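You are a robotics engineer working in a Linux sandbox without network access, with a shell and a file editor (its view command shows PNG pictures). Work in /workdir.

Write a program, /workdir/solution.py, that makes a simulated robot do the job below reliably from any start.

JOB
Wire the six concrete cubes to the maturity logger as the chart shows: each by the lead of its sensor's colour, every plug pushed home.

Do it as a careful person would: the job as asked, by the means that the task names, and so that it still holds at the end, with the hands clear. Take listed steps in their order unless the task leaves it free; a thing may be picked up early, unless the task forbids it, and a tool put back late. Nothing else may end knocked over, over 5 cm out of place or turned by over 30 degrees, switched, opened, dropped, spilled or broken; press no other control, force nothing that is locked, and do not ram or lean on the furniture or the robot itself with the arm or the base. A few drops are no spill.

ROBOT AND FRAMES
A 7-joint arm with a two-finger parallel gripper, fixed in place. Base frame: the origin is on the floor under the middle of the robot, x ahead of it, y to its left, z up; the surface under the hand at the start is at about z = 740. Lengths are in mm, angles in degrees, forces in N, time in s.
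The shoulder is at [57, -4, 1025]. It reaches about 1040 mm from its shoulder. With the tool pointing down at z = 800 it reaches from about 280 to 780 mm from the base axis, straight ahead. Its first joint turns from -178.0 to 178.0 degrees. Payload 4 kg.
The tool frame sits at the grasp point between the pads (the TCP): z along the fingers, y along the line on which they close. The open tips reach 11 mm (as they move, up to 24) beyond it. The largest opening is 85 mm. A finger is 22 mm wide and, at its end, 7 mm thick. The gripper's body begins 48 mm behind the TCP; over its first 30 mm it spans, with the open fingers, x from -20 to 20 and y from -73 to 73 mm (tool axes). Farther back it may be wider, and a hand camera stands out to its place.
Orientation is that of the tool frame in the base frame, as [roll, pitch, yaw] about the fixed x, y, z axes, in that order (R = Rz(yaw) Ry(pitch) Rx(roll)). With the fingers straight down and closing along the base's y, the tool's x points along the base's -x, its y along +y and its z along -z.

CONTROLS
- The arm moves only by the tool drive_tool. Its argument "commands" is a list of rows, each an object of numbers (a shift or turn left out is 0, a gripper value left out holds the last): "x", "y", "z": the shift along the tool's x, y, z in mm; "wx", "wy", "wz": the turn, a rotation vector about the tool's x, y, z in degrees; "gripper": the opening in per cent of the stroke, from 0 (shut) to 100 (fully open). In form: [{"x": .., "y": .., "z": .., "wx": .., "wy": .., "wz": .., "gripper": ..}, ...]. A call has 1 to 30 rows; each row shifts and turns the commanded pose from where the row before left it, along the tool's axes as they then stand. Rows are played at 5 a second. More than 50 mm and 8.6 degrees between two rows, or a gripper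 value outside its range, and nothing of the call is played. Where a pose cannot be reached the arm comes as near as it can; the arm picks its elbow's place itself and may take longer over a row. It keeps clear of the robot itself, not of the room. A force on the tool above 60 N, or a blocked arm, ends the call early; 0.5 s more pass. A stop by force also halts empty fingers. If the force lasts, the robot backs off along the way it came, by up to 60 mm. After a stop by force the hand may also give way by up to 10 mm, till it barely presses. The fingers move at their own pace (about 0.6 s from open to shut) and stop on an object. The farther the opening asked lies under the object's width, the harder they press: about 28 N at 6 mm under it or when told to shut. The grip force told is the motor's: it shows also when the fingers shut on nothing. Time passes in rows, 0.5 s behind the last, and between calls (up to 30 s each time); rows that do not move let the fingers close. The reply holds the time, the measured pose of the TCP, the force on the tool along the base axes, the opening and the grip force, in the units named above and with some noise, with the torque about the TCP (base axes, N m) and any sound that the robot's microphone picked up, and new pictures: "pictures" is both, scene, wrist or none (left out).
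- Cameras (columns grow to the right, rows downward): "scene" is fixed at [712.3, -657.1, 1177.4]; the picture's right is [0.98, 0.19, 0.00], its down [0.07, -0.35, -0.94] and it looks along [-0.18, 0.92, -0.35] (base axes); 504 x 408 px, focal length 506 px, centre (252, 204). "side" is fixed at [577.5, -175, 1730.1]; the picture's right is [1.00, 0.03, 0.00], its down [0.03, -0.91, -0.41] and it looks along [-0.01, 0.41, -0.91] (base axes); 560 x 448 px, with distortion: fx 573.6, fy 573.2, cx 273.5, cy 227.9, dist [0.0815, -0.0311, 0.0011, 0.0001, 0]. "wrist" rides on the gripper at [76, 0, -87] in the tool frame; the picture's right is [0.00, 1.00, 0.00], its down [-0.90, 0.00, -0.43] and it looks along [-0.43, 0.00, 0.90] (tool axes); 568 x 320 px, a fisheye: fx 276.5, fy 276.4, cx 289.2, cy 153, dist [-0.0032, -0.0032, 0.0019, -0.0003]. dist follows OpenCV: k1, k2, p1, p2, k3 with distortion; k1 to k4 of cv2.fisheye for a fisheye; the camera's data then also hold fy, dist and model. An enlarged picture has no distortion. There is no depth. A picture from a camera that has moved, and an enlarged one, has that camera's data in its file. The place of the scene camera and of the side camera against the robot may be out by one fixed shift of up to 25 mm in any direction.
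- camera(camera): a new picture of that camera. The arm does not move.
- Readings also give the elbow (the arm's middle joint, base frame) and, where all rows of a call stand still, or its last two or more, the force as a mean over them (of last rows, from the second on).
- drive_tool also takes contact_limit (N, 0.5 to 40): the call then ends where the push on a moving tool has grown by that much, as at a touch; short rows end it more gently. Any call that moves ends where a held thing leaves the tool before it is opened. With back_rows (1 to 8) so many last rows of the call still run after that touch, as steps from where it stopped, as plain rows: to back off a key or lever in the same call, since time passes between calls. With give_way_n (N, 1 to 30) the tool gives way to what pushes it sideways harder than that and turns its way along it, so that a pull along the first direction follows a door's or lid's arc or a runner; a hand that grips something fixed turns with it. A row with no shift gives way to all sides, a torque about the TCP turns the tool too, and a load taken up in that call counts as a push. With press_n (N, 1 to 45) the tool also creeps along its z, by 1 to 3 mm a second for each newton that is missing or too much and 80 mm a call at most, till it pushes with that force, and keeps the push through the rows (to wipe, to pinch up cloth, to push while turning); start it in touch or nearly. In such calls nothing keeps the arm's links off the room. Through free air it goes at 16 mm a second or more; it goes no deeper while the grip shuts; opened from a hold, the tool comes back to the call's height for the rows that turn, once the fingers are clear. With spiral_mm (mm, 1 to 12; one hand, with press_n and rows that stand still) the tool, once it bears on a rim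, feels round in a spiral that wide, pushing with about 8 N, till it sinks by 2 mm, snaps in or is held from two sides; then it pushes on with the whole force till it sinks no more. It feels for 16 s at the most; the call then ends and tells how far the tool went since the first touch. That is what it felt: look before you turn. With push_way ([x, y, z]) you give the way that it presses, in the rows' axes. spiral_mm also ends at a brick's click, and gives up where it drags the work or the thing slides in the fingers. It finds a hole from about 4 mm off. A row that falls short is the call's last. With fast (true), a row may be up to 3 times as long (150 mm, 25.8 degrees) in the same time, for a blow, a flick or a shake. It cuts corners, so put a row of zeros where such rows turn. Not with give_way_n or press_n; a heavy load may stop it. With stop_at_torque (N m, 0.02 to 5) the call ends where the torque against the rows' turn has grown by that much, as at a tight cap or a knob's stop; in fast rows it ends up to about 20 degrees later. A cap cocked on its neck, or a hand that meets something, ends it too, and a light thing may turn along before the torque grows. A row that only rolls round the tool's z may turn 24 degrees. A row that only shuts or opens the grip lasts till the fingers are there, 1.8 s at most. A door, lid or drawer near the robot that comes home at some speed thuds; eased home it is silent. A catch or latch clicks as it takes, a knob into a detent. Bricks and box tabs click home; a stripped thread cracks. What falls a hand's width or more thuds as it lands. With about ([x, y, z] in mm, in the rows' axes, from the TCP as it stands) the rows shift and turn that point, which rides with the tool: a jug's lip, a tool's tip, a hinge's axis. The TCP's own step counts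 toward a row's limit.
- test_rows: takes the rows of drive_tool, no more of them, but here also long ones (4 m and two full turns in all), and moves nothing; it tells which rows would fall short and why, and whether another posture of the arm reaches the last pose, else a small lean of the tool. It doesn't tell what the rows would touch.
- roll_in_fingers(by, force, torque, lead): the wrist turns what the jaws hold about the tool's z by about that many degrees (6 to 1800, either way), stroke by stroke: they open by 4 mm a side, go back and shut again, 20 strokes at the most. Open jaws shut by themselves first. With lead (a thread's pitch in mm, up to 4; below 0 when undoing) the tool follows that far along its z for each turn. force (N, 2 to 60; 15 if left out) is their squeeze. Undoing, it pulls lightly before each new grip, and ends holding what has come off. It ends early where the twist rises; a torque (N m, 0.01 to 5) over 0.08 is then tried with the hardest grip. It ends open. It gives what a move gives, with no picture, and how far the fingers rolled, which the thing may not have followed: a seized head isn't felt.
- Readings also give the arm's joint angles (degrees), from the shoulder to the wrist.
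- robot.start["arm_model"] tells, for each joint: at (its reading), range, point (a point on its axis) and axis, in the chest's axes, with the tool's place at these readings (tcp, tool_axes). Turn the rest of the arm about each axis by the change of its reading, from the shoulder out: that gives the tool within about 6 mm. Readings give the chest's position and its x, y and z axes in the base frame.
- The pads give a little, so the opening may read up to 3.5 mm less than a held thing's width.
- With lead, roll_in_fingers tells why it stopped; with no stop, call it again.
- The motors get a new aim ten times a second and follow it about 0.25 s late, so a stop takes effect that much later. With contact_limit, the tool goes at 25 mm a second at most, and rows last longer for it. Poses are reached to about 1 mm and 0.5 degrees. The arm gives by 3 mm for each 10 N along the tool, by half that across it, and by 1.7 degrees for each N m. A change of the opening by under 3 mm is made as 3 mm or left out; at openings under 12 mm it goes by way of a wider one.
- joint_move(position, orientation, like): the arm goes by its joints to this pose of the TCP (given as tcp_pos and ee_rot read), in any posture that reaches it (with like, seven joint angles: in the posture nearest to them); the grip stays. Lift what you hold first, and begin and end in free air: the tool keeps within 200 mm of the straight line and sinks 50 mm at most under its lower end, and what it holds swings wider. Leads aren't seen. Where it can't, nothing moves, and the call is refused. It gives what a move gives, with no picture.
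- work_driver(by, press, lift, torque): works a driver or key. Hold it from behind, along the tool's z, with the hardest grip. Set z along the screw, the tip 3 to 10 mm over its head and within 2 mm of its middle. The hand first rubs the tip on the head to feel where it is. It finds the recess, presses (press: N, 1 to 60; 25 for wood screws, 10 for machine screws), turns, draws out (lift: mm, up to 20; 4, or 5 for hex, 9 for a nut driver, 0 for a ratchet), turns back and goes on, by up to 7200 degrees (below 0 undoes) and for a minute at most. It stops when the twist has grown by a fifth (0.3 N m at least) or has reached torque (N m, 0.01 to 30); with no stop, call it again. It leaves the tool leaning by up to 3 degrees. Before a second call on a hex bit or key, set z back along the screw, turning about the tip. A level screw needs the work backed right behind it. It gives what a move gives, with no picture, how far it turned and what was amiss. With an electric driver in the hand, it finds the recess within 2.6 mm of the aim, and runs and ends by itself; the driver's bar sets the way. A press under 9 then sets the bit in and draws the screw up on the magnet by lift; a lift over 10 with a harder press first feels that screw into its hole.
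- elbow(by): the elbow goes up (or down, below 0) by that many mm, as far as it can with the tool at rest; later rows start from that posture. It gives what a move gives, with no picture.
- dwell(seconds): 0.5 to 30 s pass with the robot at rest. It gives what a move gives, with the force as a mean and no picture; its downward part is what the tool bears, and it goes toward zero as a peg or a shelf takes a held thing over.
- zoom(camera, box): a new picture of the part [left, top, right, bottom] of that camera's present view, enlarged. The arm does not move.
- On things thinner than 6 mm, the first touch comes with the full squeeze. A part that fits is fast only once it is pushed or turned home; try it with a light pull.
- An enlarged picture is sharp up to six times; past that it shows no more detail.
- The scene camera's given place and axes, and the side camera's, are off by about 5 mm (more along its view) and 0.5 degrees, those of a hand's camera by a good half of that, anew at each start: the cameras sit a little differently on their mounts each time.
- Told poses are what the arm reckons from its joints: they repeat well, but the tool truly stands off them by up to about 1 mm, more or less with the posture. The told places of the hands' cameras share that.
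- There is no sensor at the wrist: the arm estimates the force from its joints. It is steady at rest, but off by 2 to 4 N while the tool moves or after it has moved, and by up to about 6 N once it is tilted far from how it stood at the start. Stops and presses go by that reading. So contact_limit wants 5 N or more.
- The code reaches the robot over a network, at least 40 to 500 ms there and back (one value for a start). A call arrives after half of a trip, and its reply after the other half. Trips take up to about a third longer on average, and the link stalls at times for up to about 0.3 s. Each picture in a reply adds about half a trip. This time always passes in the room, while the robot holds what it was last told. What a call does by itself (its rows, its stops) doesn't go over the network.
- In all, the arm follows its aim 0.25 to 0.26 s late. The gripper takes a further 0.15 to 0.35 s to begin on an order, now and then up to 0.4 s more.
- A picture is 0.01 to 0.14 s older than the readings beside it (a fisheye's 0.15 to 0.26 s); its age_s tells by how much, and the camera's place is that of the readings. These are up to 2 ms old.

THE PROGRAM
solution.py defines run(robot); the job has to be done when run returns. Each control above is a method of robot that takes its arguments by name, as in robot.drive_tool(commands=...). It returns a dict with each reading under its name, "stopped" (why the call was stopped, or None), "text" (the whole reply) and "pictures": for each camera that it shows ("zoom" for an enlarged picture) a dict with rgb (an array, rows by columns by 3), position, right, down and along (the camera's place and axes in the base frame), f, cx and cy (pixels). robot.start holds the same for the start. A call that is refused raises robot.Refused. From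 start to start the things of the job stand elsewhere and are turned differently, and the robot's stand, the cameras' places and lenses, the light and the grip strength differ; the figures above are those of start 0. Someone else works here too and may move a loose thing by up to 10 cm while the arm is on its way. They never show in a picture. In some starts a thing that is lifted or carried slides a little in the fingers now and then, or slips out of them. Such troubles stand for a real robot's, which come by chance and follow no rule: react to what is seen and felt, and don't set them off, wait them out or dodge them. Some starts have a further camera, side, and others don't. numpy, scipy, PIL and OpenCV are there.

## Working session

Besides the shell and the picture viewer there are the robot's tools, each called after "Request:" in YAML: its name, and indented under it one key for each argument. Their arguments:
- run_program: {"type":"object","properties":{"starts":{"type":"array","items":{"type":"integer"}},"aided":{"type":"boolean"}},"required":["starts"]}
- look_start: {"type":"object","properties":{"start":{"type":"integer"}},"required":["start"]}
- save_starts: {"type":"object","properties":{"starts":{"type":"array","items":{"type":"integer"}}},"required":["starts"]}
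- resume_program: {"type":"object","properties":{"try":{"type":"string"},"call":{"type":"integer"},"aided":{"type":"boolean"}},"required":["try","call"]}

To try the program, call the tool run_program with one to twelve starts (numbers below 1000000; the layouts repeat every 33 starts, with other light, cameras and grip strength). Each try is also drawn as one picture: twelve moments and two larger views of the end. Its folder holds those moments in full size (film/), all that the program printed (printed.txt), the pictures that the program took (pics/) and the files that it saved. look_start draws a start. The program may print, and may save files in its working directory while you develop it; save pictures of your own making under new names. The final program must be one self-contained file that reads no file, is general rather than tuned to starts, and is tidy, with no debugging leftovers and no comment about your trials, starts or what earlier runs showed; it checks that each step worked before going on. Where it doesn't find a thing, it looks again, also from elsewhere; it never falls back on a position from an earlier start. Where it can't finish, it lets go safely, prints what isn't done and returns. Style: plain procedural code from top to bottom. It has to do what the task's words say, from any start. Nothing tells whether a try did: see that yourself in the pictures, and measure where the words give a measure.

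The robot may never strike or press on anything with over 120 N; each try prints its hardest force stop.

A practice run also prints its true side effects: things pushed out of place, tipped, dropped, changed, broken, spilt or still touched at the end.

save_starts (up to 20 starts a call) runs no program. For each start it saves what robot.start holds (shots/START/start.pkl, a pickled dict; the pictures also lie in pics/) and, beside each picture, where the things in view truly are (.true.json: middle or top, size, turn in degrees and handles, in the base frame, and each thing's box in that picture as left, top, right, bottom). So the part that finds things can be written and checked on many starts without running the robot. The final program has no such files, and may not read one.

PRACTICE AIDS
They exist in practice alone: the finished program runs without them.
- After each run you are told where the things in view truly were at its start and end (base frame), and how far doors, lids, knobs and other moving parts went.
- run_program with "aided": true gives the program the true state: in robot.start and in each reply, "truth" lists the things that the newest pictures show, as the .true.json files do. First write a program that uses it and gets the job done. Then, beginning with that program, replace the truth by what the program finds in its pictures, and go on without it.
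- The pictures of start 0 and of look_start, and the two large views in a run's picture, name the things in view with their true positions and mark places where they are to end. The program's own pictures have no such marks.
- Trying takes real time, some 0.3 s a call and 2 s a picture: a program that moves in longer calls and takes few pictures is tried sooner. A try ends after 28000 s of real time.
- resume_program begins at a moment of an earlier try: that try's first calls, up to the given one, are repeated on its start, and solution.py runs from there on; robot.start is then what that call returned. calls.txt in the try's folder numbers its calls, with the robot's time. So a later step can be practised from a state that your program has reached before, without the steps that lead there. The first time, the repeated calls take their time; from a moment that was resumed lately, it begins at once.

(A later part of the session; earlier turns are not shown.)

View /workdir/dev/a.png

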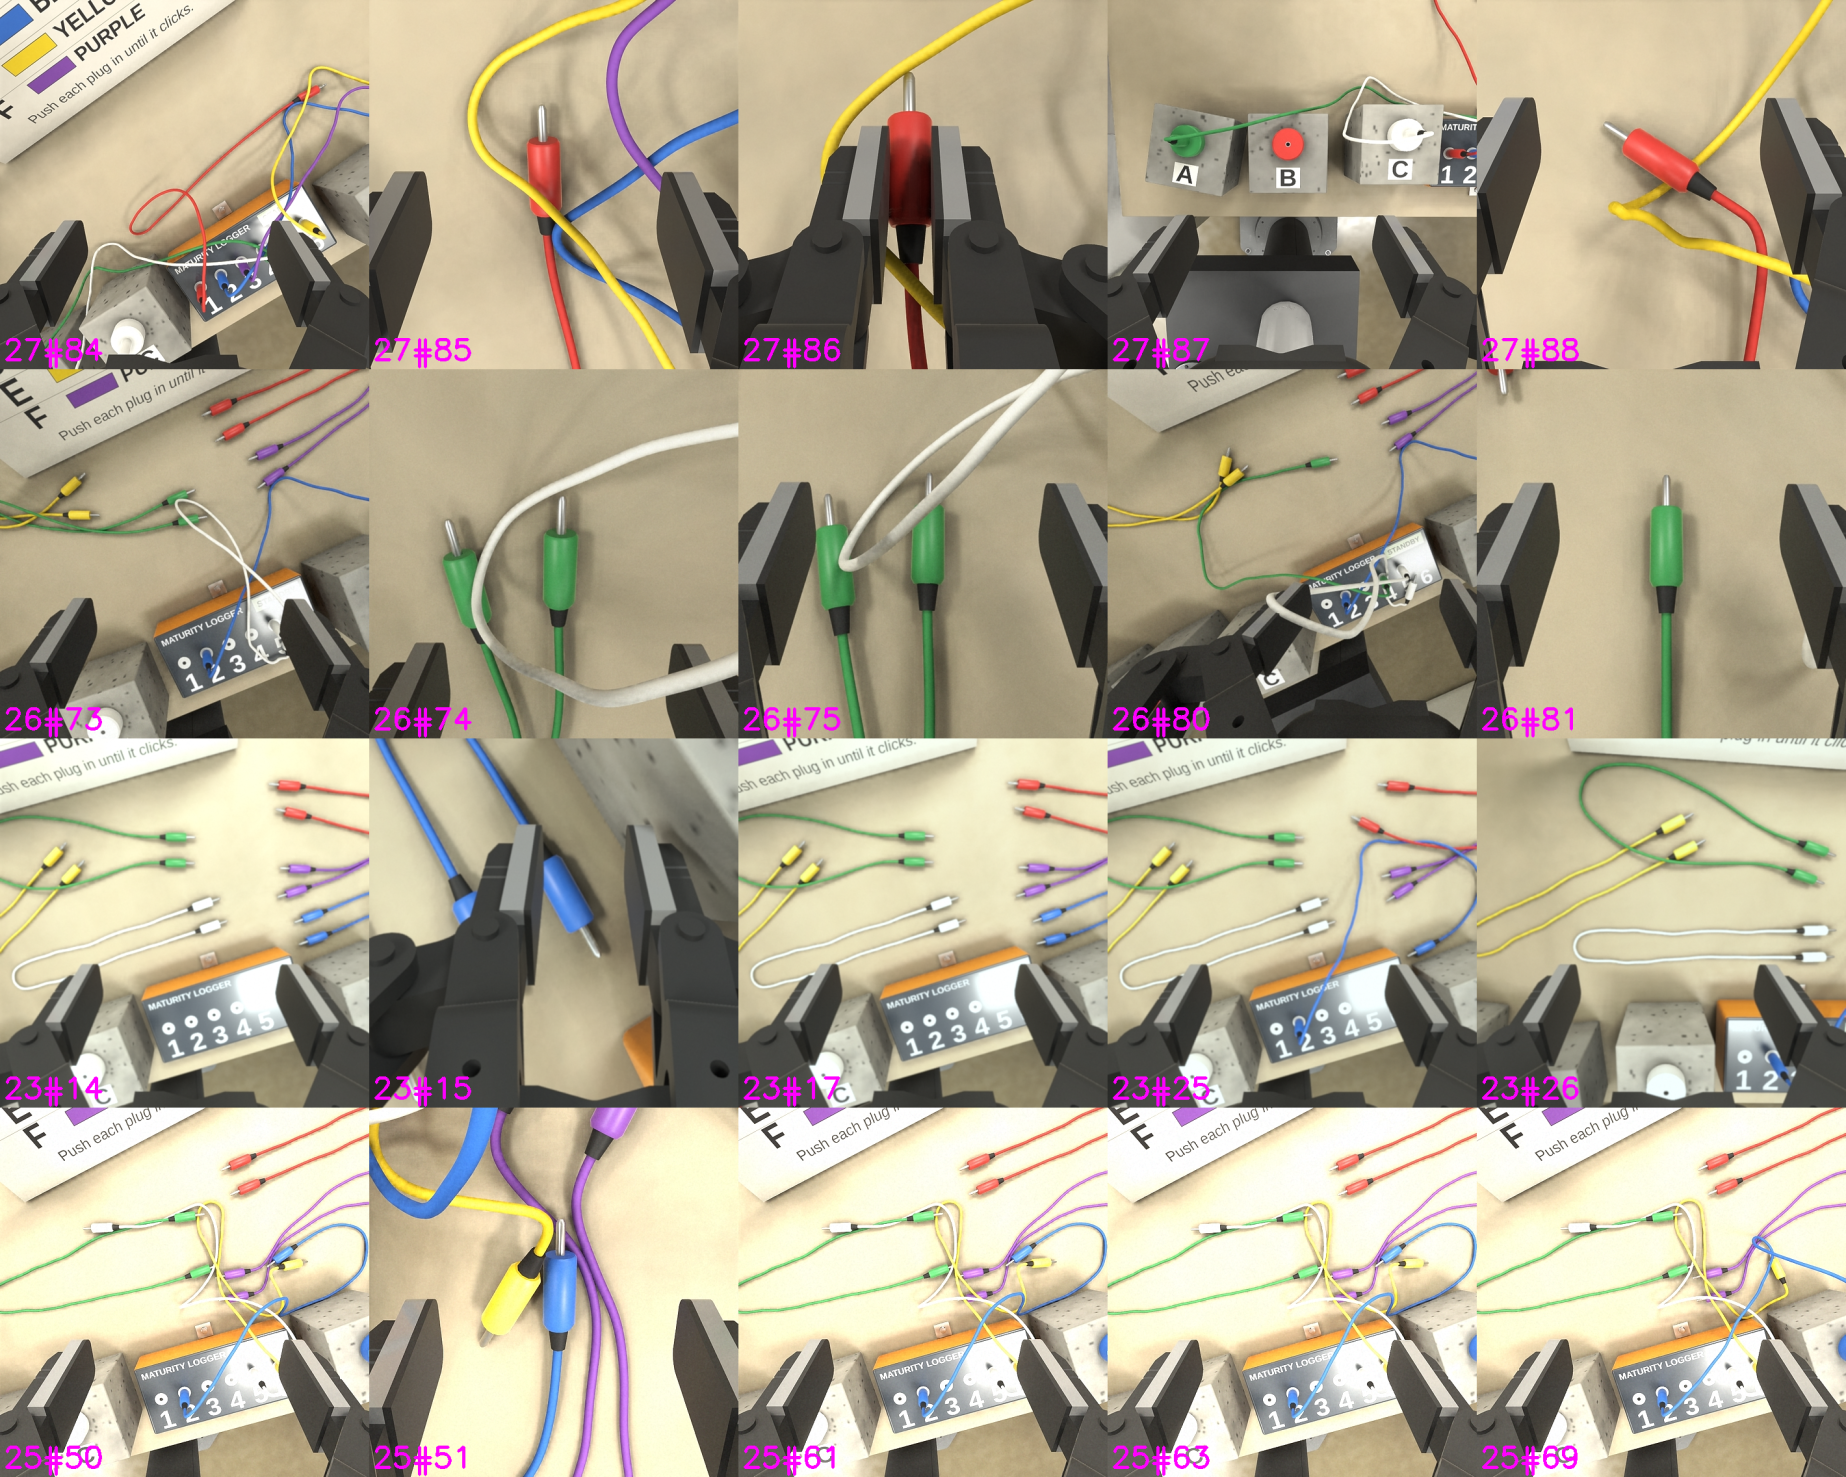

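```bash
cd /workdir; wc -l dev/p*.py; cat dev/p1_core.py dev/p2*.py
```

```text
  541 dev/p1_core.py
   84 dev/p2_see.py
   95 dev/p3_things.py
   71 dev/p4_chart.py
   88 dev/p5_plugs.py
   87 dev/p6_survey.py
  292 dev/p7_pick.py
  275 dev/p8_plug.py
   27 dev/p9_dev.py
   13 dev/pics.py
 1573 total
"""Wire six concrete cubes to the maturity logger as its chart shows."""
from itertools import permutations, product

import cv2
import numpy as np
from scipy.optimize import least_squares, linear_sum_assignment, minimize
from scipy.spatial.distance import cdist
from scipy.spatial.transform import Rotation

# Sizes of the things on the bench, in mm.
BENCH_Z = 740.0
LOGGER_TOP = BENCH_Z + 51.3
CUBE_SIDE = 100.0
CUBE_TOP = BENCH_Z + CUBE_SIDE
SENSOR_TOP = CUBE_TOP + 15.3
SENSOR_RADIUS = 18.7
RING_RADIUS = 8.7
HOLE_RADIUS = 2.3
SOCKET_PITCH = 33.0
PLUG_RADIUS = 6.0
PLUG_Z = BENCH_Z + PLUG_RADIUS
BOOT_RADIUS = 3.8
BOOT_END, BARREL_BACK, BARREL_FRONT, PIN_TIP = -26.0, -18.0, 12.0, 26.0  # from the plug's middle
CHART_SIZE = (430.0, 305.0)
CHART_LEAN = 30.0
CHART_ROWS = 229.0 - 32.8 * np.arange(6)
SWATCH_COLUMN, SWATCH_SIZE, DIGIT_COLUMN = -64.0, (60.0, 18.0), 127.0
UP = np.array([0.0, 0.0, 1.0])
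POST = (np.array([-90.0, 200.0, 1000.0]), np.eye(3), np.array([50.0, 50.0, 1000.0]))  # on the robot's stand
BENCH = (UP * BENCH_Z / 2, np.eye(3), np.array([2000.0, 2000.0, BENCH_Z / 2]))

# The hand, in mm and degrees.
CAMERA_PLACE = np.array([76.0, 0.0, -87.0])
PAD_HALF, PAD_END = 11.0, 23.1
PAD_CORNER = np.array([PAD_HALF, 0.0, PAD_END])
OPENING, LOOSE_OPENING = 24.0, 16.0
PICK_TILT = 50.0
HOVER = 55.0
CARRY_HEIGHT = 870.0
POKES = [(0, 0), (2, 0), (-2, 0), (1, 2), (-1, -2), (1, -2), (-1, 2), (4, 0), (-4, 0), (3, 2), (-3, -2), (3, -2), (-3, 2),
         (6, 0), (-6, 0), (0, 4), (0, -4)]  # where to feel for a hole: along the hand's facing and across it
PUSHES = [(18, 0, 0), (30, 0, 0), (36, 0, 0), (38, -3, 0), (40, 3, 0), (42, 0, -3), (44, 0, 3), (46, -5, 0), (48, 5, 0),
          (50, 0, -5), (50, 0, 5), (52, 0, 0)]  # forces in N on a plug: down, along the hand's facing and across it
GIVE = 0.45  # mm that the arm gives for each N
SWIVELS, FLIPS = np.tile(np.arange(-60, 61, 15.0), 2), np.repeat([0, 180], 9)  # the arm's postures for one pose
ROUGH_HAND = np.array([(10, 0, 22, 22), (0, 25, 0, 24), (0, -25, 0, 24), (0, 48, -50, 26), (0, -48, -50, 26), (0, 0, -60, 35),
                       (-35, 0, -88, 26), (78, 0, -88, 22), (58, 0, -150, 40), (0, 0, -125, 44), (0, 0, -185, 44),
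                       (0, 0, -245, 44), (0, 0, -310, 60)], float)  # balls [x, y, z, radius] that cover the hand

# Views in which to look for plugs: along the row, away from the robot, the camera's distance and the least score.
SEARCH_VIEWS = [(0, 175, 380, 0.5), (-180, 200, 330, 0.5), (180, 200, 330, 0.5), (0, 220, 300, 0.33), (0, 100, 280, 0.33),
                (-260, 160, 330, 0.33), (260, 160, 330, 0.33), (-420, 160, 330, 0.4), (420, 160, 330, 0.4)]

# Each lead colour's hue, how far that may be off, and the saturation under which it isn't that colour.
HUES = {"red": (2, 10, 0.35), "yellow": (58, 12, 0.2), "green": (130, 28, 0.25),
        "blue": (214, 18, 0.3), "purple": (277, 24, 0.25)}
COLOURS = [*HUES, "white"]

# The digits 1 to 6 as pen strokes.
DIGITS = [[(1, 4), (5, 1), (5, 15), (1, 15), (9, 15)],
          [(1, 4), (3, 1), (7, 1), (9, 4), (8, 7), (2, 12), (1, 15), (9, 15)],
          [(1, 4), (3, 1), (7, 1), (9, 4), (5, 8), (9, 11), (7, 15), (3, 15), (1, 12)],
          [(7, 15), (7, 1), (1, 11), (9, 11)],
          [(8, 1), (2, 1), (1, 8), (5, 6), (9, 9), (8, 14), (4, 15), (1, 13)],
          [(9, 3), (6, 1), (2, 3), (1, 10), (3, 15), (7, 15), (9, 11), (7, 7), (1, 9)]]


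# ---------------------------------------------------------------- geometry

def wrap(degrees):
    return (degrees + 180.0) % 360.0 - 180.0


def heading(vector):
    vector = np.asarray(vector, float)
    return np.degrees(np.arctan2(vector[..., 1], vector[..., 0]))


def level(degrees):
    """The horizontal unit vector with this heading."""
    angle = np.radians(degrees)
    return np.stack([np.cos(angle), np.sin(angle), np.zeros_like(angle)], -1)


def hand_axes(pose):
    """The tool's axes for poses [x, y, z, facing, tilt, roll].

    The camera's side of the hand points to the heading 'facing'; 'tilt' swings the
    fingers towards that heading and 'roll' leans the hand sideways about it.
    """
    pose = np.asarray(pose, float)
    angles = np.stack([pose[..., 3], pose[..., 5], -pose[..., 4]], -1)
    return Rotation.from_euler("ZXY", angles, degrees=True).as_matrix() * [1, -1, -1]


def pose_with(point, place, facing, tilt, roll=0.0):
    """The poses that put a point given in the tool's frame at a place."""
    angles = np.stack(np.broadcast_arrays(facing, tilt, roll), -1).astype(float)
    pose = np.concatenate([np.zeros_like(angles), angles], -1)
    pose[..., :3] = place - (hand_axes(pose) @ np.asarray(point, float)[..., None])[..., 0]
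    return pose


def shifted(pose, by):
    pose = np.array(pose, float)
    pose[..., :3] += by
    return pose


def pose_from(place, axes):
    angles = Rotation.from_matrix(axes * [1, -1, -1]).as_euler("ZXY", degrees=True)
    return np.concatenate([place, angles[..., [0, 2, 1]] * [1, -1, 1]], -1)


def present_pose(job):
    reading = job["reading"]
    return pose_from(reading["tcp_pos"], Rotation.from_euler("xyz", reading["ee_rot"], degrees=True).as_matrix())


def in_base(poses, points):
    """Where points given in the tool's frame are, for each pose."""
    return poses[..., None, :3] + np.asarray(points, float) @ np.swapaxes(hand_axes(poses), -1, -2)


def combinations(*choices):
    """Every combination of the choices, as one flat array for each."""
    return [values.ravel().astype(float) for values in np.meshgrid(*choices)]


def to_bench(job, points):
    """Base frame to bench frame: along the row of sockets, away from the robot, up."""
    return (np.asarray(points, float) - job["origin"]) @ job["bench"]


def from_bench(job, points):
    return np.asarray(points, float) @ job["bench"].T + job["origin"]


# ---------------------------------------------------------------- pictures

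def camera_axes(picture):
    return np.array([picture["right"], picture["down"], picture["along"]], float).T


def project(picture, points):
    """The pixels at which points show."""
    seen = (np.asarray(points, float) - picture["position"]) @ camera_axes(picture)
    off_axis = np.maximum(np.hypot(seen[..., 0], seen[..., 1]), 1e-9)
    if picture.get("model") == "fisheye":
        scale = np.arctan2(off_axis, seen[..., 2]) / off_axis
    else:
        scale = 1 / np.maximum(seen[..., 2], 1e-3)
    return seen[..., :2] * (scale * picture["f"])[..., None] + [picture["cx"], picture["cy"]]


def sight_lines(picture, pixels):
    flat = (np.asarray(pixels, float) - [picture["cx"], picture["cy"]]) / picture["f"]
    if picture.get("model") == "fisheye":
        angle = np.maximum(np.linalg.norm(flat, axis=-1, keepdims=True), 1e-9)
        lines = np.concatenate([flat * np.sin(angle) / angle, np.cos(angle)], -1)
    else:
        lines = np.concatenate([flat, np.ones_like(flat[..., :1])], -1)
    lines = lines @ camera_axes(picture).T
    return lines / np.linalg.norm(lines, axis=-1, keepdims=True)


def at_height(picture, pixels, z):
    """The points at height z that show at these pixels."""
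    lines = sight_lines(picture, pixels)
    return picture["position"] + lines * (z - picture["position"][2]) / lines[..., 2:]


def sample(picture, points, image=None):
    """The picture's colours at a grid of points; NaN outside the picture."""
    pixels = (project(picture, points) - 0.5).astype(np.float32)
    image = picture["rgb"] if image is None else image
    return cv2.remap(image.astype(np.float32), pixels[..., 0], pixels[..., 1], cv2.INTER_LINEAR,
                     borderMode=cv2.BORDER_CONSTANT, borderValue=(np.nan,) * 4)


def plane_grid(centre, right, down, half_width, half_height, step):
    """A grid of points on a plane, in rows and columns like a picture of it."""
    across = np.arange(-round(half_width / step), round(half_width / step) + 1) * step
    along = np.arange(-round(half_height / step), round(half_height / step) + 1) * step
    return centre + across[None, :, None] * right + along[:, None, None] * down


def top_grid(centre, half, step, facing=0.0):
    return plane_grid(centre, level(facing), level(facing - 90), half, half, step)


def corrected(picture, error):
    """The picture with the hand camera's mounting error taken out."""
    axes = camera_axes(picture)
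    turned = axes @ Rotation.from_rotvec(error[3:], degrees=True).as_matrix()
    return dict(picture, position=np.array(picture["position"]) + axes @ error[:3],
                right=turned[:, 0], down=turned[:, 1], along=turned[:, 2])


def close_up(job, centre, radius):
    """An enlarged picture, by the hand camera, of a ball round a place."""
    note(job, job["robot"].dwell(seconds=0.5))
    lens, pose = job["lens"], present_pose(job)
    axes = hand_axes(pose)
    in_tool = (np.asarray(centre, float) - pose[:3]) @ axes
    column, row = project(lens, in_tool)
    half = lens["f"] * np.arctan(radius / np.linalg.norm(in_tool - lens["position"]))
    height, width = lens["rgb"].shape[:2]
    half = min(max(half, 30.0), height / 2)
    column, row = np.clip(column, half, width - half), np.clip(row, half, height - half)
    box = [float(v) for v in (column - half, row - half, column + half, row + half)]
    picture = job["robot"].zoom(camera="wrist", box=box)["pictures"]["zoom"]
    keep(job, picture)  # DEV
    return corrected(picture, job["camera error"])


def lens_in_tool(job):
    """The hand camera's plain picture, with its place and axes in the tool's frame."""
    picture, pose = job["reading"]["pictures"]["wrist"], present_pose(job)
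    axes = hand_axes(pose)
    lens = dict(picture, position=(np.array(picture["position"]) - pose[:3]) @ axes)
    for name in ("right", "down", "along"):
        lens[name] = np.array(picture[name]) @ axes
    return lens


# ---------------------------------------------------------------- reach and room

def arm_sizes(start):
    model = start["arm_model"]
    points = np.array(model["point"]) + start["chest position"]
    tcp = np.array(model["tcp"]) + start["chest position"]
    return {"shoulder": np.array([points[0, 0], points[0, 1], points[1, 2]]),
            "upper": np.linalg.norm(points[3] - points[1]),
            "fore": np.linalg.norm(points[5] - points[3]),
            "hand": np.linalg.norm(tcp - points[5]),
            "range": np.array(model["range"])}


def turned(axis, angles):
    """The matrices of turns about the y or z axis."""
    cos, sin = np.cos(np.radians(angles)), np.sin(np.radians(angles))
    one, nil = np.ones_like(cos), np.zeros_like(cos)
    rows = [[cos, nil, sin], [nil, one, nil], [-sin, nil, cos]] if axis == "y" else [[cos, -sin, nil], [sin, cos, nil], [nil, nil, one]]
    return np.moveaxis(np.array(rows), (0, 1), (-2, -1))


def ball_joint(axes):
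    """The angles about z, y and z that give these axes."""
    return np.degrees([np.arctan2(axes[..., 1, 2], axes[..., 0, 2]), np.arccos(np.clip(axes[..., 2, 2], -1, 1)),
                       np.arctan2(axes[..., 2, 1], -axes[..., 2, 0])])


def postures(job, poses):
    """For each pose and each posture of elbow and wrist: the joint angles, and their least distance from a limit."""
    arm, poses = job["arm"], np.atleast_2d(poses)[:, None]
    axes = hand_axes(poses[:, 0])[:, None]
    wrist = poses[..., :3] - arm["hand"] * axes[..., 2] - arm["shoulder"]
    span, upper, fore = np.linalg.norm(wrist, axis=-1), arm["upper"], arm["fore"]
    bend = np.arccos(np.clip((span ** 2 - upper ** 2 - fore ** 2) / (2 * upper * fore), -1, 1))
    rise, bend = np.degrees([np.arctan2(fore * np.sin(bend), upper + fore * np.cos(bend)), bend])
    upper_axes = (turned("z", heading(wrist)) @ turned("y", np.degrees(np.arccos(wrist[..., 2] / span)))
                  @ turned("z", SWIVELS) @ turned("y", -rise))
    swing, lean, twist = ball_joint(upper_axes)
    back = np.abs(wrap(swing - heading(wrist))) > 90
    roll, flex, spin = ball_joint(np.swapaxes(upper_axes @ turned("y", bend), -1, -2) @ axes * [-1, -1, 1])
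    joints = np.stack([wrap(swing + 180 * back), np.where(back, -lean, lean), wrap(180 * back - twist), bend + 0 * twist,
                       wrap(FLIPS - roll), np.where(FLIPS, -flex, flex), wrap(FLIPS - spin)], -1)
    spare = np.minimum(joints - arm["range"][:, 0], arm["range"][:, 1] - joints).min(-1)
    elbow_room = room_for((arm["shoulder"] + upper * upper_axes[..., 2])[..., None, :], 110, job["walls"])
    return joints, np.minimum.reduce([spare, joints[..., 3] - 15, flex - 10, elbow_room / 4 + 2])


def spare_along(job, stages):
    """For each posture, the least distance from a limit while the hand passes through a few stages, each a set of poses."""
    joints, spares = zip(*[postures(job, poses) for poses in stages])
    jumps = np.ptp(joints, axis=0).max(-1) > 90
    return np.minimum(np.min(spares, 0), 20) - 0.06 * np.abs(SWIVELS) - 20 * jumps


def spare_at(job, poses, heights=(0.0,)):
    """For each pose and posture, the least distance from a limit while the hand rises by these heights."""
    return spare_along(job, [shifted(poses, UP * height) for height in heights])


def poses_at(job, joints):
    """The poses that rows of joint angles give."""
    arm = job["arm"]
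    upper = Rotation.from_euler("ZYZ", joints[:, :3] * [1, 1, -1], degrees=True)
    fore = upper * Rotation.from_euler("Y", joints[:, 3:4], degrees=True)
    axes = (fore * Rotation.from_euler("ZYZ", joints[:, 4:] * [-1, 1, -1], degrees=True)).as_matrix() * [-1, -1, 1]
    wrist = arm["shoulder"] + arm["upper"] * upper.apply(UP) + arm["fore"] * fore.apply(UP)
    return pose_from(wrist + arm["hand"] * axes[:, :, 2], axes)


def hand_balls(opening):
    """Balls [x, y, z, radius] in the tool's frame that cover the hand."""
    inner = opening / 2
    balls = [(x, inner + 3.5, z, 3.5) for x in (-7.5, 0, 7.5) for z in (19.5, 12, 4, -4, -11)]
    balls += [(x, inner + 10, z, 4) for x in (-6, 6) for z in (13, 4, -5)]
    for part in np.linspace(0, 1, 6):
        balls += [(x, (inner + 20) * (1 - part) + 61 * part, -20 - 42 * part, 7) for x in (-8, 8)]
        balls += [(x, (inner + 6) * (1 - part) + 14 * part, -20 - 45 * part, 7) for x in (-13, 13)]
    balls += [(0, 45, -70, 14), (0, 22, -72, 20)]
    balls += [(-45, 9, z, 11) for z in (-74, -86, -98)] + [(60, 30, -154, 20)]
    balls += [(x, -y, z, radius) for x, y, z, radius in balls]
    balls += [(80, 0, -84, 19), (55, 0, -99, 10), (60, 0, -154, 20)]
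    balls += [(27 * np.cos(a), 27 * np.sin(a), -94, 11) for a in np.arange(12) * np.pi / 6]
    balls += [(0, 0, z, 42) for z in range(-125, -280, -30)] + [(0, 0, -310, 60)]
    return np.array(balls, float)


def block(centre, facing, size, lean=0.0):
    """An obstacle: a box with its middle, its axes and half its size."""
< truncated lines 327-378 >
...1:, None] * change


def rows_through(start, poses):
    poses = np.vstack([start, poses])
    axes = hand_axes(poses)
    back = axes[:-1].transpose(0, 2, 1)
    shifts = (back @ np.diff(poses[:, :3], axis=0)[:, :, None])[:, :, 0]
    turns = Rotation.from_matrix(back @ axes[1:]).as_rotvec(degrees=True)
    return [dict(zip(("x", "y", "z", "wx", "wy", "wz"), map(float, row))) for row in np.c_[shifts, turns]]


def miss(job, goal):
    """How far the hand is from poses, with a degree counted as 2 mm."""
    pose = present_pose(job)
    angle = Rotation.from_matrix(hand_axes(pose).T @ hand_axes(goal)).magnitude()
    return np.linalg.norm(pose[:3] - goal[..., :3], axis=-1) + 2 * np.degrees(angle)


def go(job, *goals, opening=None, step=40.0, **options):
    """Drive in straight lines through poses; True if nothing stopped the arm. A hand that feels its way ends at ease."""
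    starts = [present_pose(job), *goals]
    rows = rows_through(starts[0], np.vstack([line_of_poses(*ends, step) for ends in zip(starts, goals)])) + [{"x": 0.0}]
    if opening is not None:
        rows[0]["gripper"] = float(opening / 0.85)
    for first in range(0, len(rows), 30):
        if note(job, job["robot"].drive_tool(commands=rows[first:first + 30], **options))["stopped"]:
            return False
    if "contact_limit" in options and 1.5 < miss(job, goals[-1]) < 30:
        note(job, job["robot"].drive_tool(commands=rows_through(goals[-1], line_of_poses(goals[-1], present_pose(job), 20))))
    return True


def set_fingers(job, opening):
    rows = [{"gripper": float(opening / 0.85)}, {"x": 0.0}, {"x": 0.0}]
    return note(job, job["robot"].drive_tool(commands=rows))["gripper_width"]


def stages_between(job, start, goal, turn, berth):
    """Poses on the way to a goal.

    With a berth, an end at the row of sockets is passed that far behind the row, and the hand turns before it leaves the
    logger's back, where a lead hangs slack and can't wind round it.
    """
    legs = [[start], [np.r_[goal[:3], start[3] + turn, goal[4:]]]]
    if berth:
        ends = to_bench(job, [start[:3], goal[:3]])
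        middle = np.clip(min(ends[:, 0], key=abs), -80, 80)
        for leg, (along, away, z) in zip(legs, ends):
            if away < berth - 30:
                places = [[along + np.clip((middle - along) / 3, -60, 60), berth, z], [middle, berth + 30, z]]
                leg += [np.r_[place, leg[0][3:]] for place in from_bench(job, places)]
    corners = legs[0] + legs[1][::-1]
    counts = [int(max(np.linalg.norm(change[:2]) / 45, np.abs(change[3:]).max() / 14)) + 2 for change in np.diff(corners, axis=0)]
    return np.vstack([np.linspace(*ends, count)[:-1] for *ends, count in zip(corners, corners[1:], counts)] + corners[-1:])


def route(job, starts, start_costs, stages, least_height, onward):
    """The cheapest ways from some postures through stages to above the last one: for each posture there, its cost and way.

    Each stage may be raised, tilted or moved in or out, and the wrist may flip at it where the hand has room to swing.
    """
    lift, tilt, outward = combinations([0, 35, 70, 110, 160, 220], [0, -20, 20, -40, 40], [0, -50, 50, -110])
    aside = 0.04 * np.abs(tilt) + 0.03 * np.abs(outward)
    twin = np.roll(np.arange(len(lift) * len(FLIPS)).reshape(len(lift), -1), len(FLIPS) // 2, 1).ravel()
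    ways, totals = np.array(starts, float)[:, None], np.array(start_costs, float)
    for number, stage in enumerate(stages):
        poses = shifted(np.tile(stage, (len(lift), 1)), outward[:, None] * level(heading(stage[:3] - job["arm"]["shoulder"])))
        poses[:, 2], poses[:, 4] = np.maximum(stage[2], least_height + lift), stage[4] + tilt
        joints, spare = postures(job, poses)
        room = rough_room(job, poses)
        costs = np.maximum(25 - room, 0) + 3 * np.maximum(8 - room, 0) + 0.015 * lift + aside * (30 if number == 0 else 1)
        costs = costs[:, None] + 0.01 * np.abs(SWIVELS)
        if number == len(stages) - 1:
            spare = np.minimum(spare, spare_at(job, stage, [0, -onward]))
            jumps = np.abs(joints - postures(job, stage)[0]).max(-1) > 90
            costs += np.maximum(14 - spare, 0) + 5000 * (jumps | (aside[:, None] > 0))
        costs, joints = (costs + np.maximum(7 - spare, 0) + 200 * np.maximum(2 - spare, 0)).ravel(), joints.reshape(-1, 7)

        alive = totals < totals.min() + 200
        sums = totals[alive, None] + cdist(ways[alive, -1], joints, "sqeuclidean") / 400
        ways, totals = np.concatenate([ways[alive][sums.argmin(0)], joints[:, None]], 1), sums.min(0) + costs
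        spin = np.abs((joints - joints[twin]) @ [0, 0, 0, 0, 1, 0, 1])
        by_flip = totals[twin] + costs + 25 + joints[:, 5] ** 2 / 40 + spin / 3
        flips = np.nonzero((by_flip < np.minimum(totals, totals.min() + 200)))[0]
        if len(flips):
            flips = flips[room_between(job, joints[twin[flips]], joints[flips], 7) > 25]
        ways[flips], totals[flips] = ways[twin[flips]], by_flip[flips]
        ways = np.concatenate([ways, joints[:, None]], 1)
    best = totals.reshape(len(lift), -1).argmin(0) * len(FLIPS) + np.arange(len(FLIPS))
    return totals[best], ways[best]


def corners_of(job, way):
    """As few of a way's postures as keep the hand near it, and as clear, when the joints move evenly between them."""
    way = np.vstack([np.linspace(one, other, int(np.abs(other - one).max() / 40) + 2)[:-1]
                     for one, other in zip(way, way[1:]) if np.any(one != other)] + [way[-1:]])
    poses, first, corners = poses_at(job, way), 0, []
    room = np.minimum(rough_room(job, poses), 30)
    while first < len(way) - 1:
        for last in range(len(way) - 1, first, -1):
            passed = poses_at(job, np.linspace(way[first], way[last], 30))
            gaps = cdist(passed[:, :3], np.vstack(np.linspace(poses[first:last, :3], poses[first + 1:last + 1, :3], 6)))
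            if max(gaps.min(0).max(), gaps.min(1).max()) < 25 and np.abs(way[last] - way[first]).max() < 130:
                if np.all(rough_room(job, passed) > room[first + gaps.argmin(1) % (last - first)] - 12):
                    break
        corners.append(way[last])
        first = last
    return corners


def ways_to(job, start, starts, start_costs, goal, with_lead, least_height, onward):
    """For each posture above a goal, the cost of the best way there and its joint angles.

    With a lead in tow, the hand keeps behind the row of sockets and turns the shorter way, where that can be done.
    """
    turn, found = wrap(goal[3] - start[3]), []
    other_turn = turn - np.copysign(360, turn)
    choices = [(turn, 130, 0), (turn, 80, 40), (other_turn, 130, 100), (turn, 0, 150)] if with_lead else [(turn, 0, 0), (other_turn, 0, 10)]
    for turn, berth, toll in choices:
        if all(costs.min() > toll + 30 for costs, _ in found):
            found.append(route(job, starts, start_costs + toll, stages_between(job, start, goal, turn, berth), least_height, onward))
    best = np.argmin([costs for costs, _ in found], 0)
    return np.min([costs for costs, _ in found], 0), [found[choice][1][posture] for posture, choice in enumerate(best)]


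def move_joints(job, joints, halvings=4):
    """Move the joints evenly to these angles, in shorter pieces where the robot finds no way; True if it got there."""
    pose = poses_at(job, joints[None])[0]
    angles = Rotation.from_matrix(hand_axes(pose)).as_euler("xyz", degrees=True)
    try:
        reading = job["robot"].joint_move(position=pose[:3].tolist(), orientation=angles.tolist(), like=joints.tolist())
    except job["robot"].Refused:
        if halvings == 0: log(job, "  REFUSED", pose, joints, np.round(job["reading"]["joint angles"]))  # DEV
        halfway = (job["reading"]["joint angles"] + joints) / 2
        return halvings > 0 and move_joints(job, halfway, halvings - 1) and move_joints(job, joints, halvings - 1)
    if np.abs(reading["joint angles"] - joints).max() > 35: log(job, "  OFF", np.round(reading["joint angles"]), joints.round())  # DEV
    if np.linalg.norm(reading["wrist_force"]) > 12: log(job, "  FORCE", np.round(reading["wrist_force"]), to_bench(job, pose[:3]).round() if "bench" in job else "")  # DEV
    return not note(job, reading)["stopped"]


def travel(job, goal, least_height=830.0, onward=0.0, later_costs=0.0):
    """Go up, over and down to a pose from which the hand is to go so far on down; True if it got there."""
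    costs, ways = ways_to(job, present_pose(job), [job["reading"]["joint angles"]], np.zeros(1), goal, holding(job), least_height, onward)
    way = ways[np.argmin(costs + later_costs)]
    log(job, "  way", costs.min(), np.min(costs + later_costs), "n", len(corners_of(job, way)), "turn", wrap(np.diff(poses_at(job, way)[:, 3])).sum(), "flips", int((np.abs(np.diff(way[:, 4])) > 170).sum()), "top", poses_at(job, way)[:, 2].max(), "q", way[-1].round())  # DEV
    for joints in corners_of(job, way):
        if not move_joints(job, joints) and job["reading"]["stopped"]:
            log(job, "  STOPPED", job["reading"]["stopped"])  # DEV
            return False
    if np.linalg.norm(present_pose(job)[:2] - goal[:2]) > 40:
        return False
    if miss(job, goal) > 2 and not go(job, goal):
        log(job, "  DOWN", job["reading"]["stopped"])  # DEV
        return False
    if miss(job, goal) > 5: log(job, "  MISS", present_pose(job) - goal, job["reading"]["wrist_force"])  # DEV
    return miss(job, goal) < 10


def holding(job):
    return 8 < job["reading"]["gripper_width"] and job["reading"]["gripper_force"] > 5


def look_at(job, target, distance, radius, slope=0.0, facing=None):
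    """A picture of a place from about this distance and slope off the vertical."""
    facing = heading(target - job["arm"]["shoulder"]) if facing is None else facing
    turn, lean, farther = combinations(np.arange(-90, 91, 15), np.arange(-30, 46, 5), [0, 40, 80, 140])
    aim = CAMERA_PLACE + (distance + farther)[:, None] * [-np.sin(np.radians(18)), 0, np.cos(np.radians(18))]
    poses = pose_with(aim, target, facing + turn, slope + lean + 18)
    cost = np.abs(lean) + 0.1 * np.abs(turn) + 0.15 * farther + 20 * np.maximum(6 - spare_at(job, poses).max(1), 0)
    cost += 5 * np.maximum(30 - hand_room(job, poses, 85, job["cables"].values()), 0)
    if miss(job, poses[cost.argmin()]) > 5:
        travel(job, poses[cost.argmin()])
    if job["reading"]["gripper_width"] < 80:
        set_fingers(job, 85)
    return close_up(job, target, radius)


# ---------------------------------------------------------------- seeing the logger

def orange_places(pictures):
    """Places where the pictures show the logger's orange, the largest patch first."""
    found = []
    for picture in pictures:
        hsv = cv2.cvtColor(cv2.GaussianBlur(picture["rgb"], (3, 3), 0), cv2.COLOR_RGB2HSV)
        mask = cv2.morphologyEx(cv2.inRange(hsv, (8, 150, 60), (20, 255, 255)), cv2.MORPH_OPEN, np.ones((3, 3)))
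        count, _, stats, middles = cv2.connectedComponentsWithStats(mask)
        for i in range(1, count):
            if sight_lines(picture, middles[i])[2] < -0.1:
                place = at_height(picture, middles[i], (BENCH_Z + LOGGER_TOP) / 2)
                area = stats[i, cv2.CC_STAT_AREA] * (np.linalg.norm(place - picture["position"]) / picture["f"]) ** 2
                if 250 < np.hypot(*place[:2]) < 850:
                    found.append((area, place))
    return [place for _, place in sorted(found, key=lambda item: -item[0])]


def socket_row(picture, near, half, angles):
    """The best match for six white rings in a row: its score, middle and heading."""
    grid = top_grid(np.array([*near[:2], LOGGER_TOP]), half, 1.0)
    grey = np.nan_to_num(sample(picture, grid).mean(2))
    radius = np.hypot(*np.mgrid[-13:14, -13:14])
    ring = cv2.GaussianBlur(((radius > 2.5) & (radius < RING_RADIUS)).astype(np.float32), (0, 0), 0.8)
    match = np.pad(cv2.matchTemplate(grey, ring, cv2.TM_CCOEFF_NORMED), 13)
    match = cv2.dilate(np.clip(match, 0, 1), np.ones((3, 3)))
    best = (0.0, near, 0.0)
    for angle in angles:
        steps = np.round((np.arange(6)[:, None] - 2.5) * SOCKET_PITCH * level(-angle)[[1, 0]]).astype(int)
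        score = np.mean([np.roll(match, step, (0, 1)) for step in steps], 0)
        if score.max() > best[0]:
            best = (score.max(), grid.reshape(-1, 3)[score.argmax()], angle)
    return best


def fit_circle(picture, near, radius, leeway):
    """A level circular edge of about this radius: its middle, its radius and the share of it seen."""
    spokes = level(np.arange(0, 360, 5.0))
    step = 0.15
    centre = np.array(near, float)
    for band in (leeway, leeway / 2, 1.2):
        radii = radius + np.arange(-band, band + step, step)
        colours = sample(picture, centre + spokes[:, None] * radii[None, :, None])
        colours = cv2.GaussianBlur(colours, (9, 1), 1.5)
        edges = np.nan_to_num(np.linalg.norm(np.gradient(colours, axis=1), axis=2))
        clear = edges.max(1) > max(1.0, 0.2 * np.percentile(edges.max(1), 80))
        if clear.sum() < 20:
            return centre, radius, 0.0
        points = spokes[clear, :2] * radii[edges.argmax(1)][clear, None]
        fit = least_squares(lambda c: np.linalg.norm(points - c[:2], axis=1) - c[2], [0, 0, radius],
                            loss="cauchy", f_scale=0.25)
        centre[:2] += fit.x[:2]
    return centre, fit.x[2], np.sum(np.abs(fit.fun) < 0.4) / len(spokes)


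def socket_places(middle, angle):
    return middle + (np.arange(6)[:, None] - 2.5) * SOCKET_PITCH * level(angle)


def ring_sighting(picture, middle, angle):
    """Which of the logger's rings show clearly, and at which pixels."""
    score, seen, _ = socket_row(picture, middle, 110, [angle])
    guess = seen if score > 0.6 and np.linalg.norm(seen - middle) < 15 else middle
    fits = [fit_circle(picture, place, RING_RADIUS, 4) for place in socket_places(guess, angle)]
    clear = [k for k, (_, radius, share) in enumerate(fits) if share > 0.6 and abs(radius - RING_RADIUS) < 0.7]
    return picture, clear, project(picture, np.array([fit[0] for fit in fits]))[clear]


def fit_logger(sightings, middle, angle):
    """The hand camera's mounting error and the logger's middle and heading, from several views."""
    def misfit(unknown):
        places = socket_places(unknown[6:9], unknown[9])
        errors = [unknown[:3] / [3, 3, 5], unknown[3:6] / 0.25, [(unknown[8] - LOGGER_TOP) / 0.1]]
        for picture, clear, pixels in sightings:
            if clear:
                scale = np.linalg.norm(middle - picture["position"]) / picture["f"]
                off = (project(corrected(picture, unknown[:6]), places[clear]) - pixels) * scale
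                errors += [off.mean(0) / 0.6, 2 * np.arcsinh((off - off.mean(0)).ravel() / 0.3)]
        return np.concatenate(errors)

    fit = least_squares(misfit, np.r_[np.zeros(6), middle, angle])
    return fit.x[:6], fit.x[6:9], fit.x[9]
```

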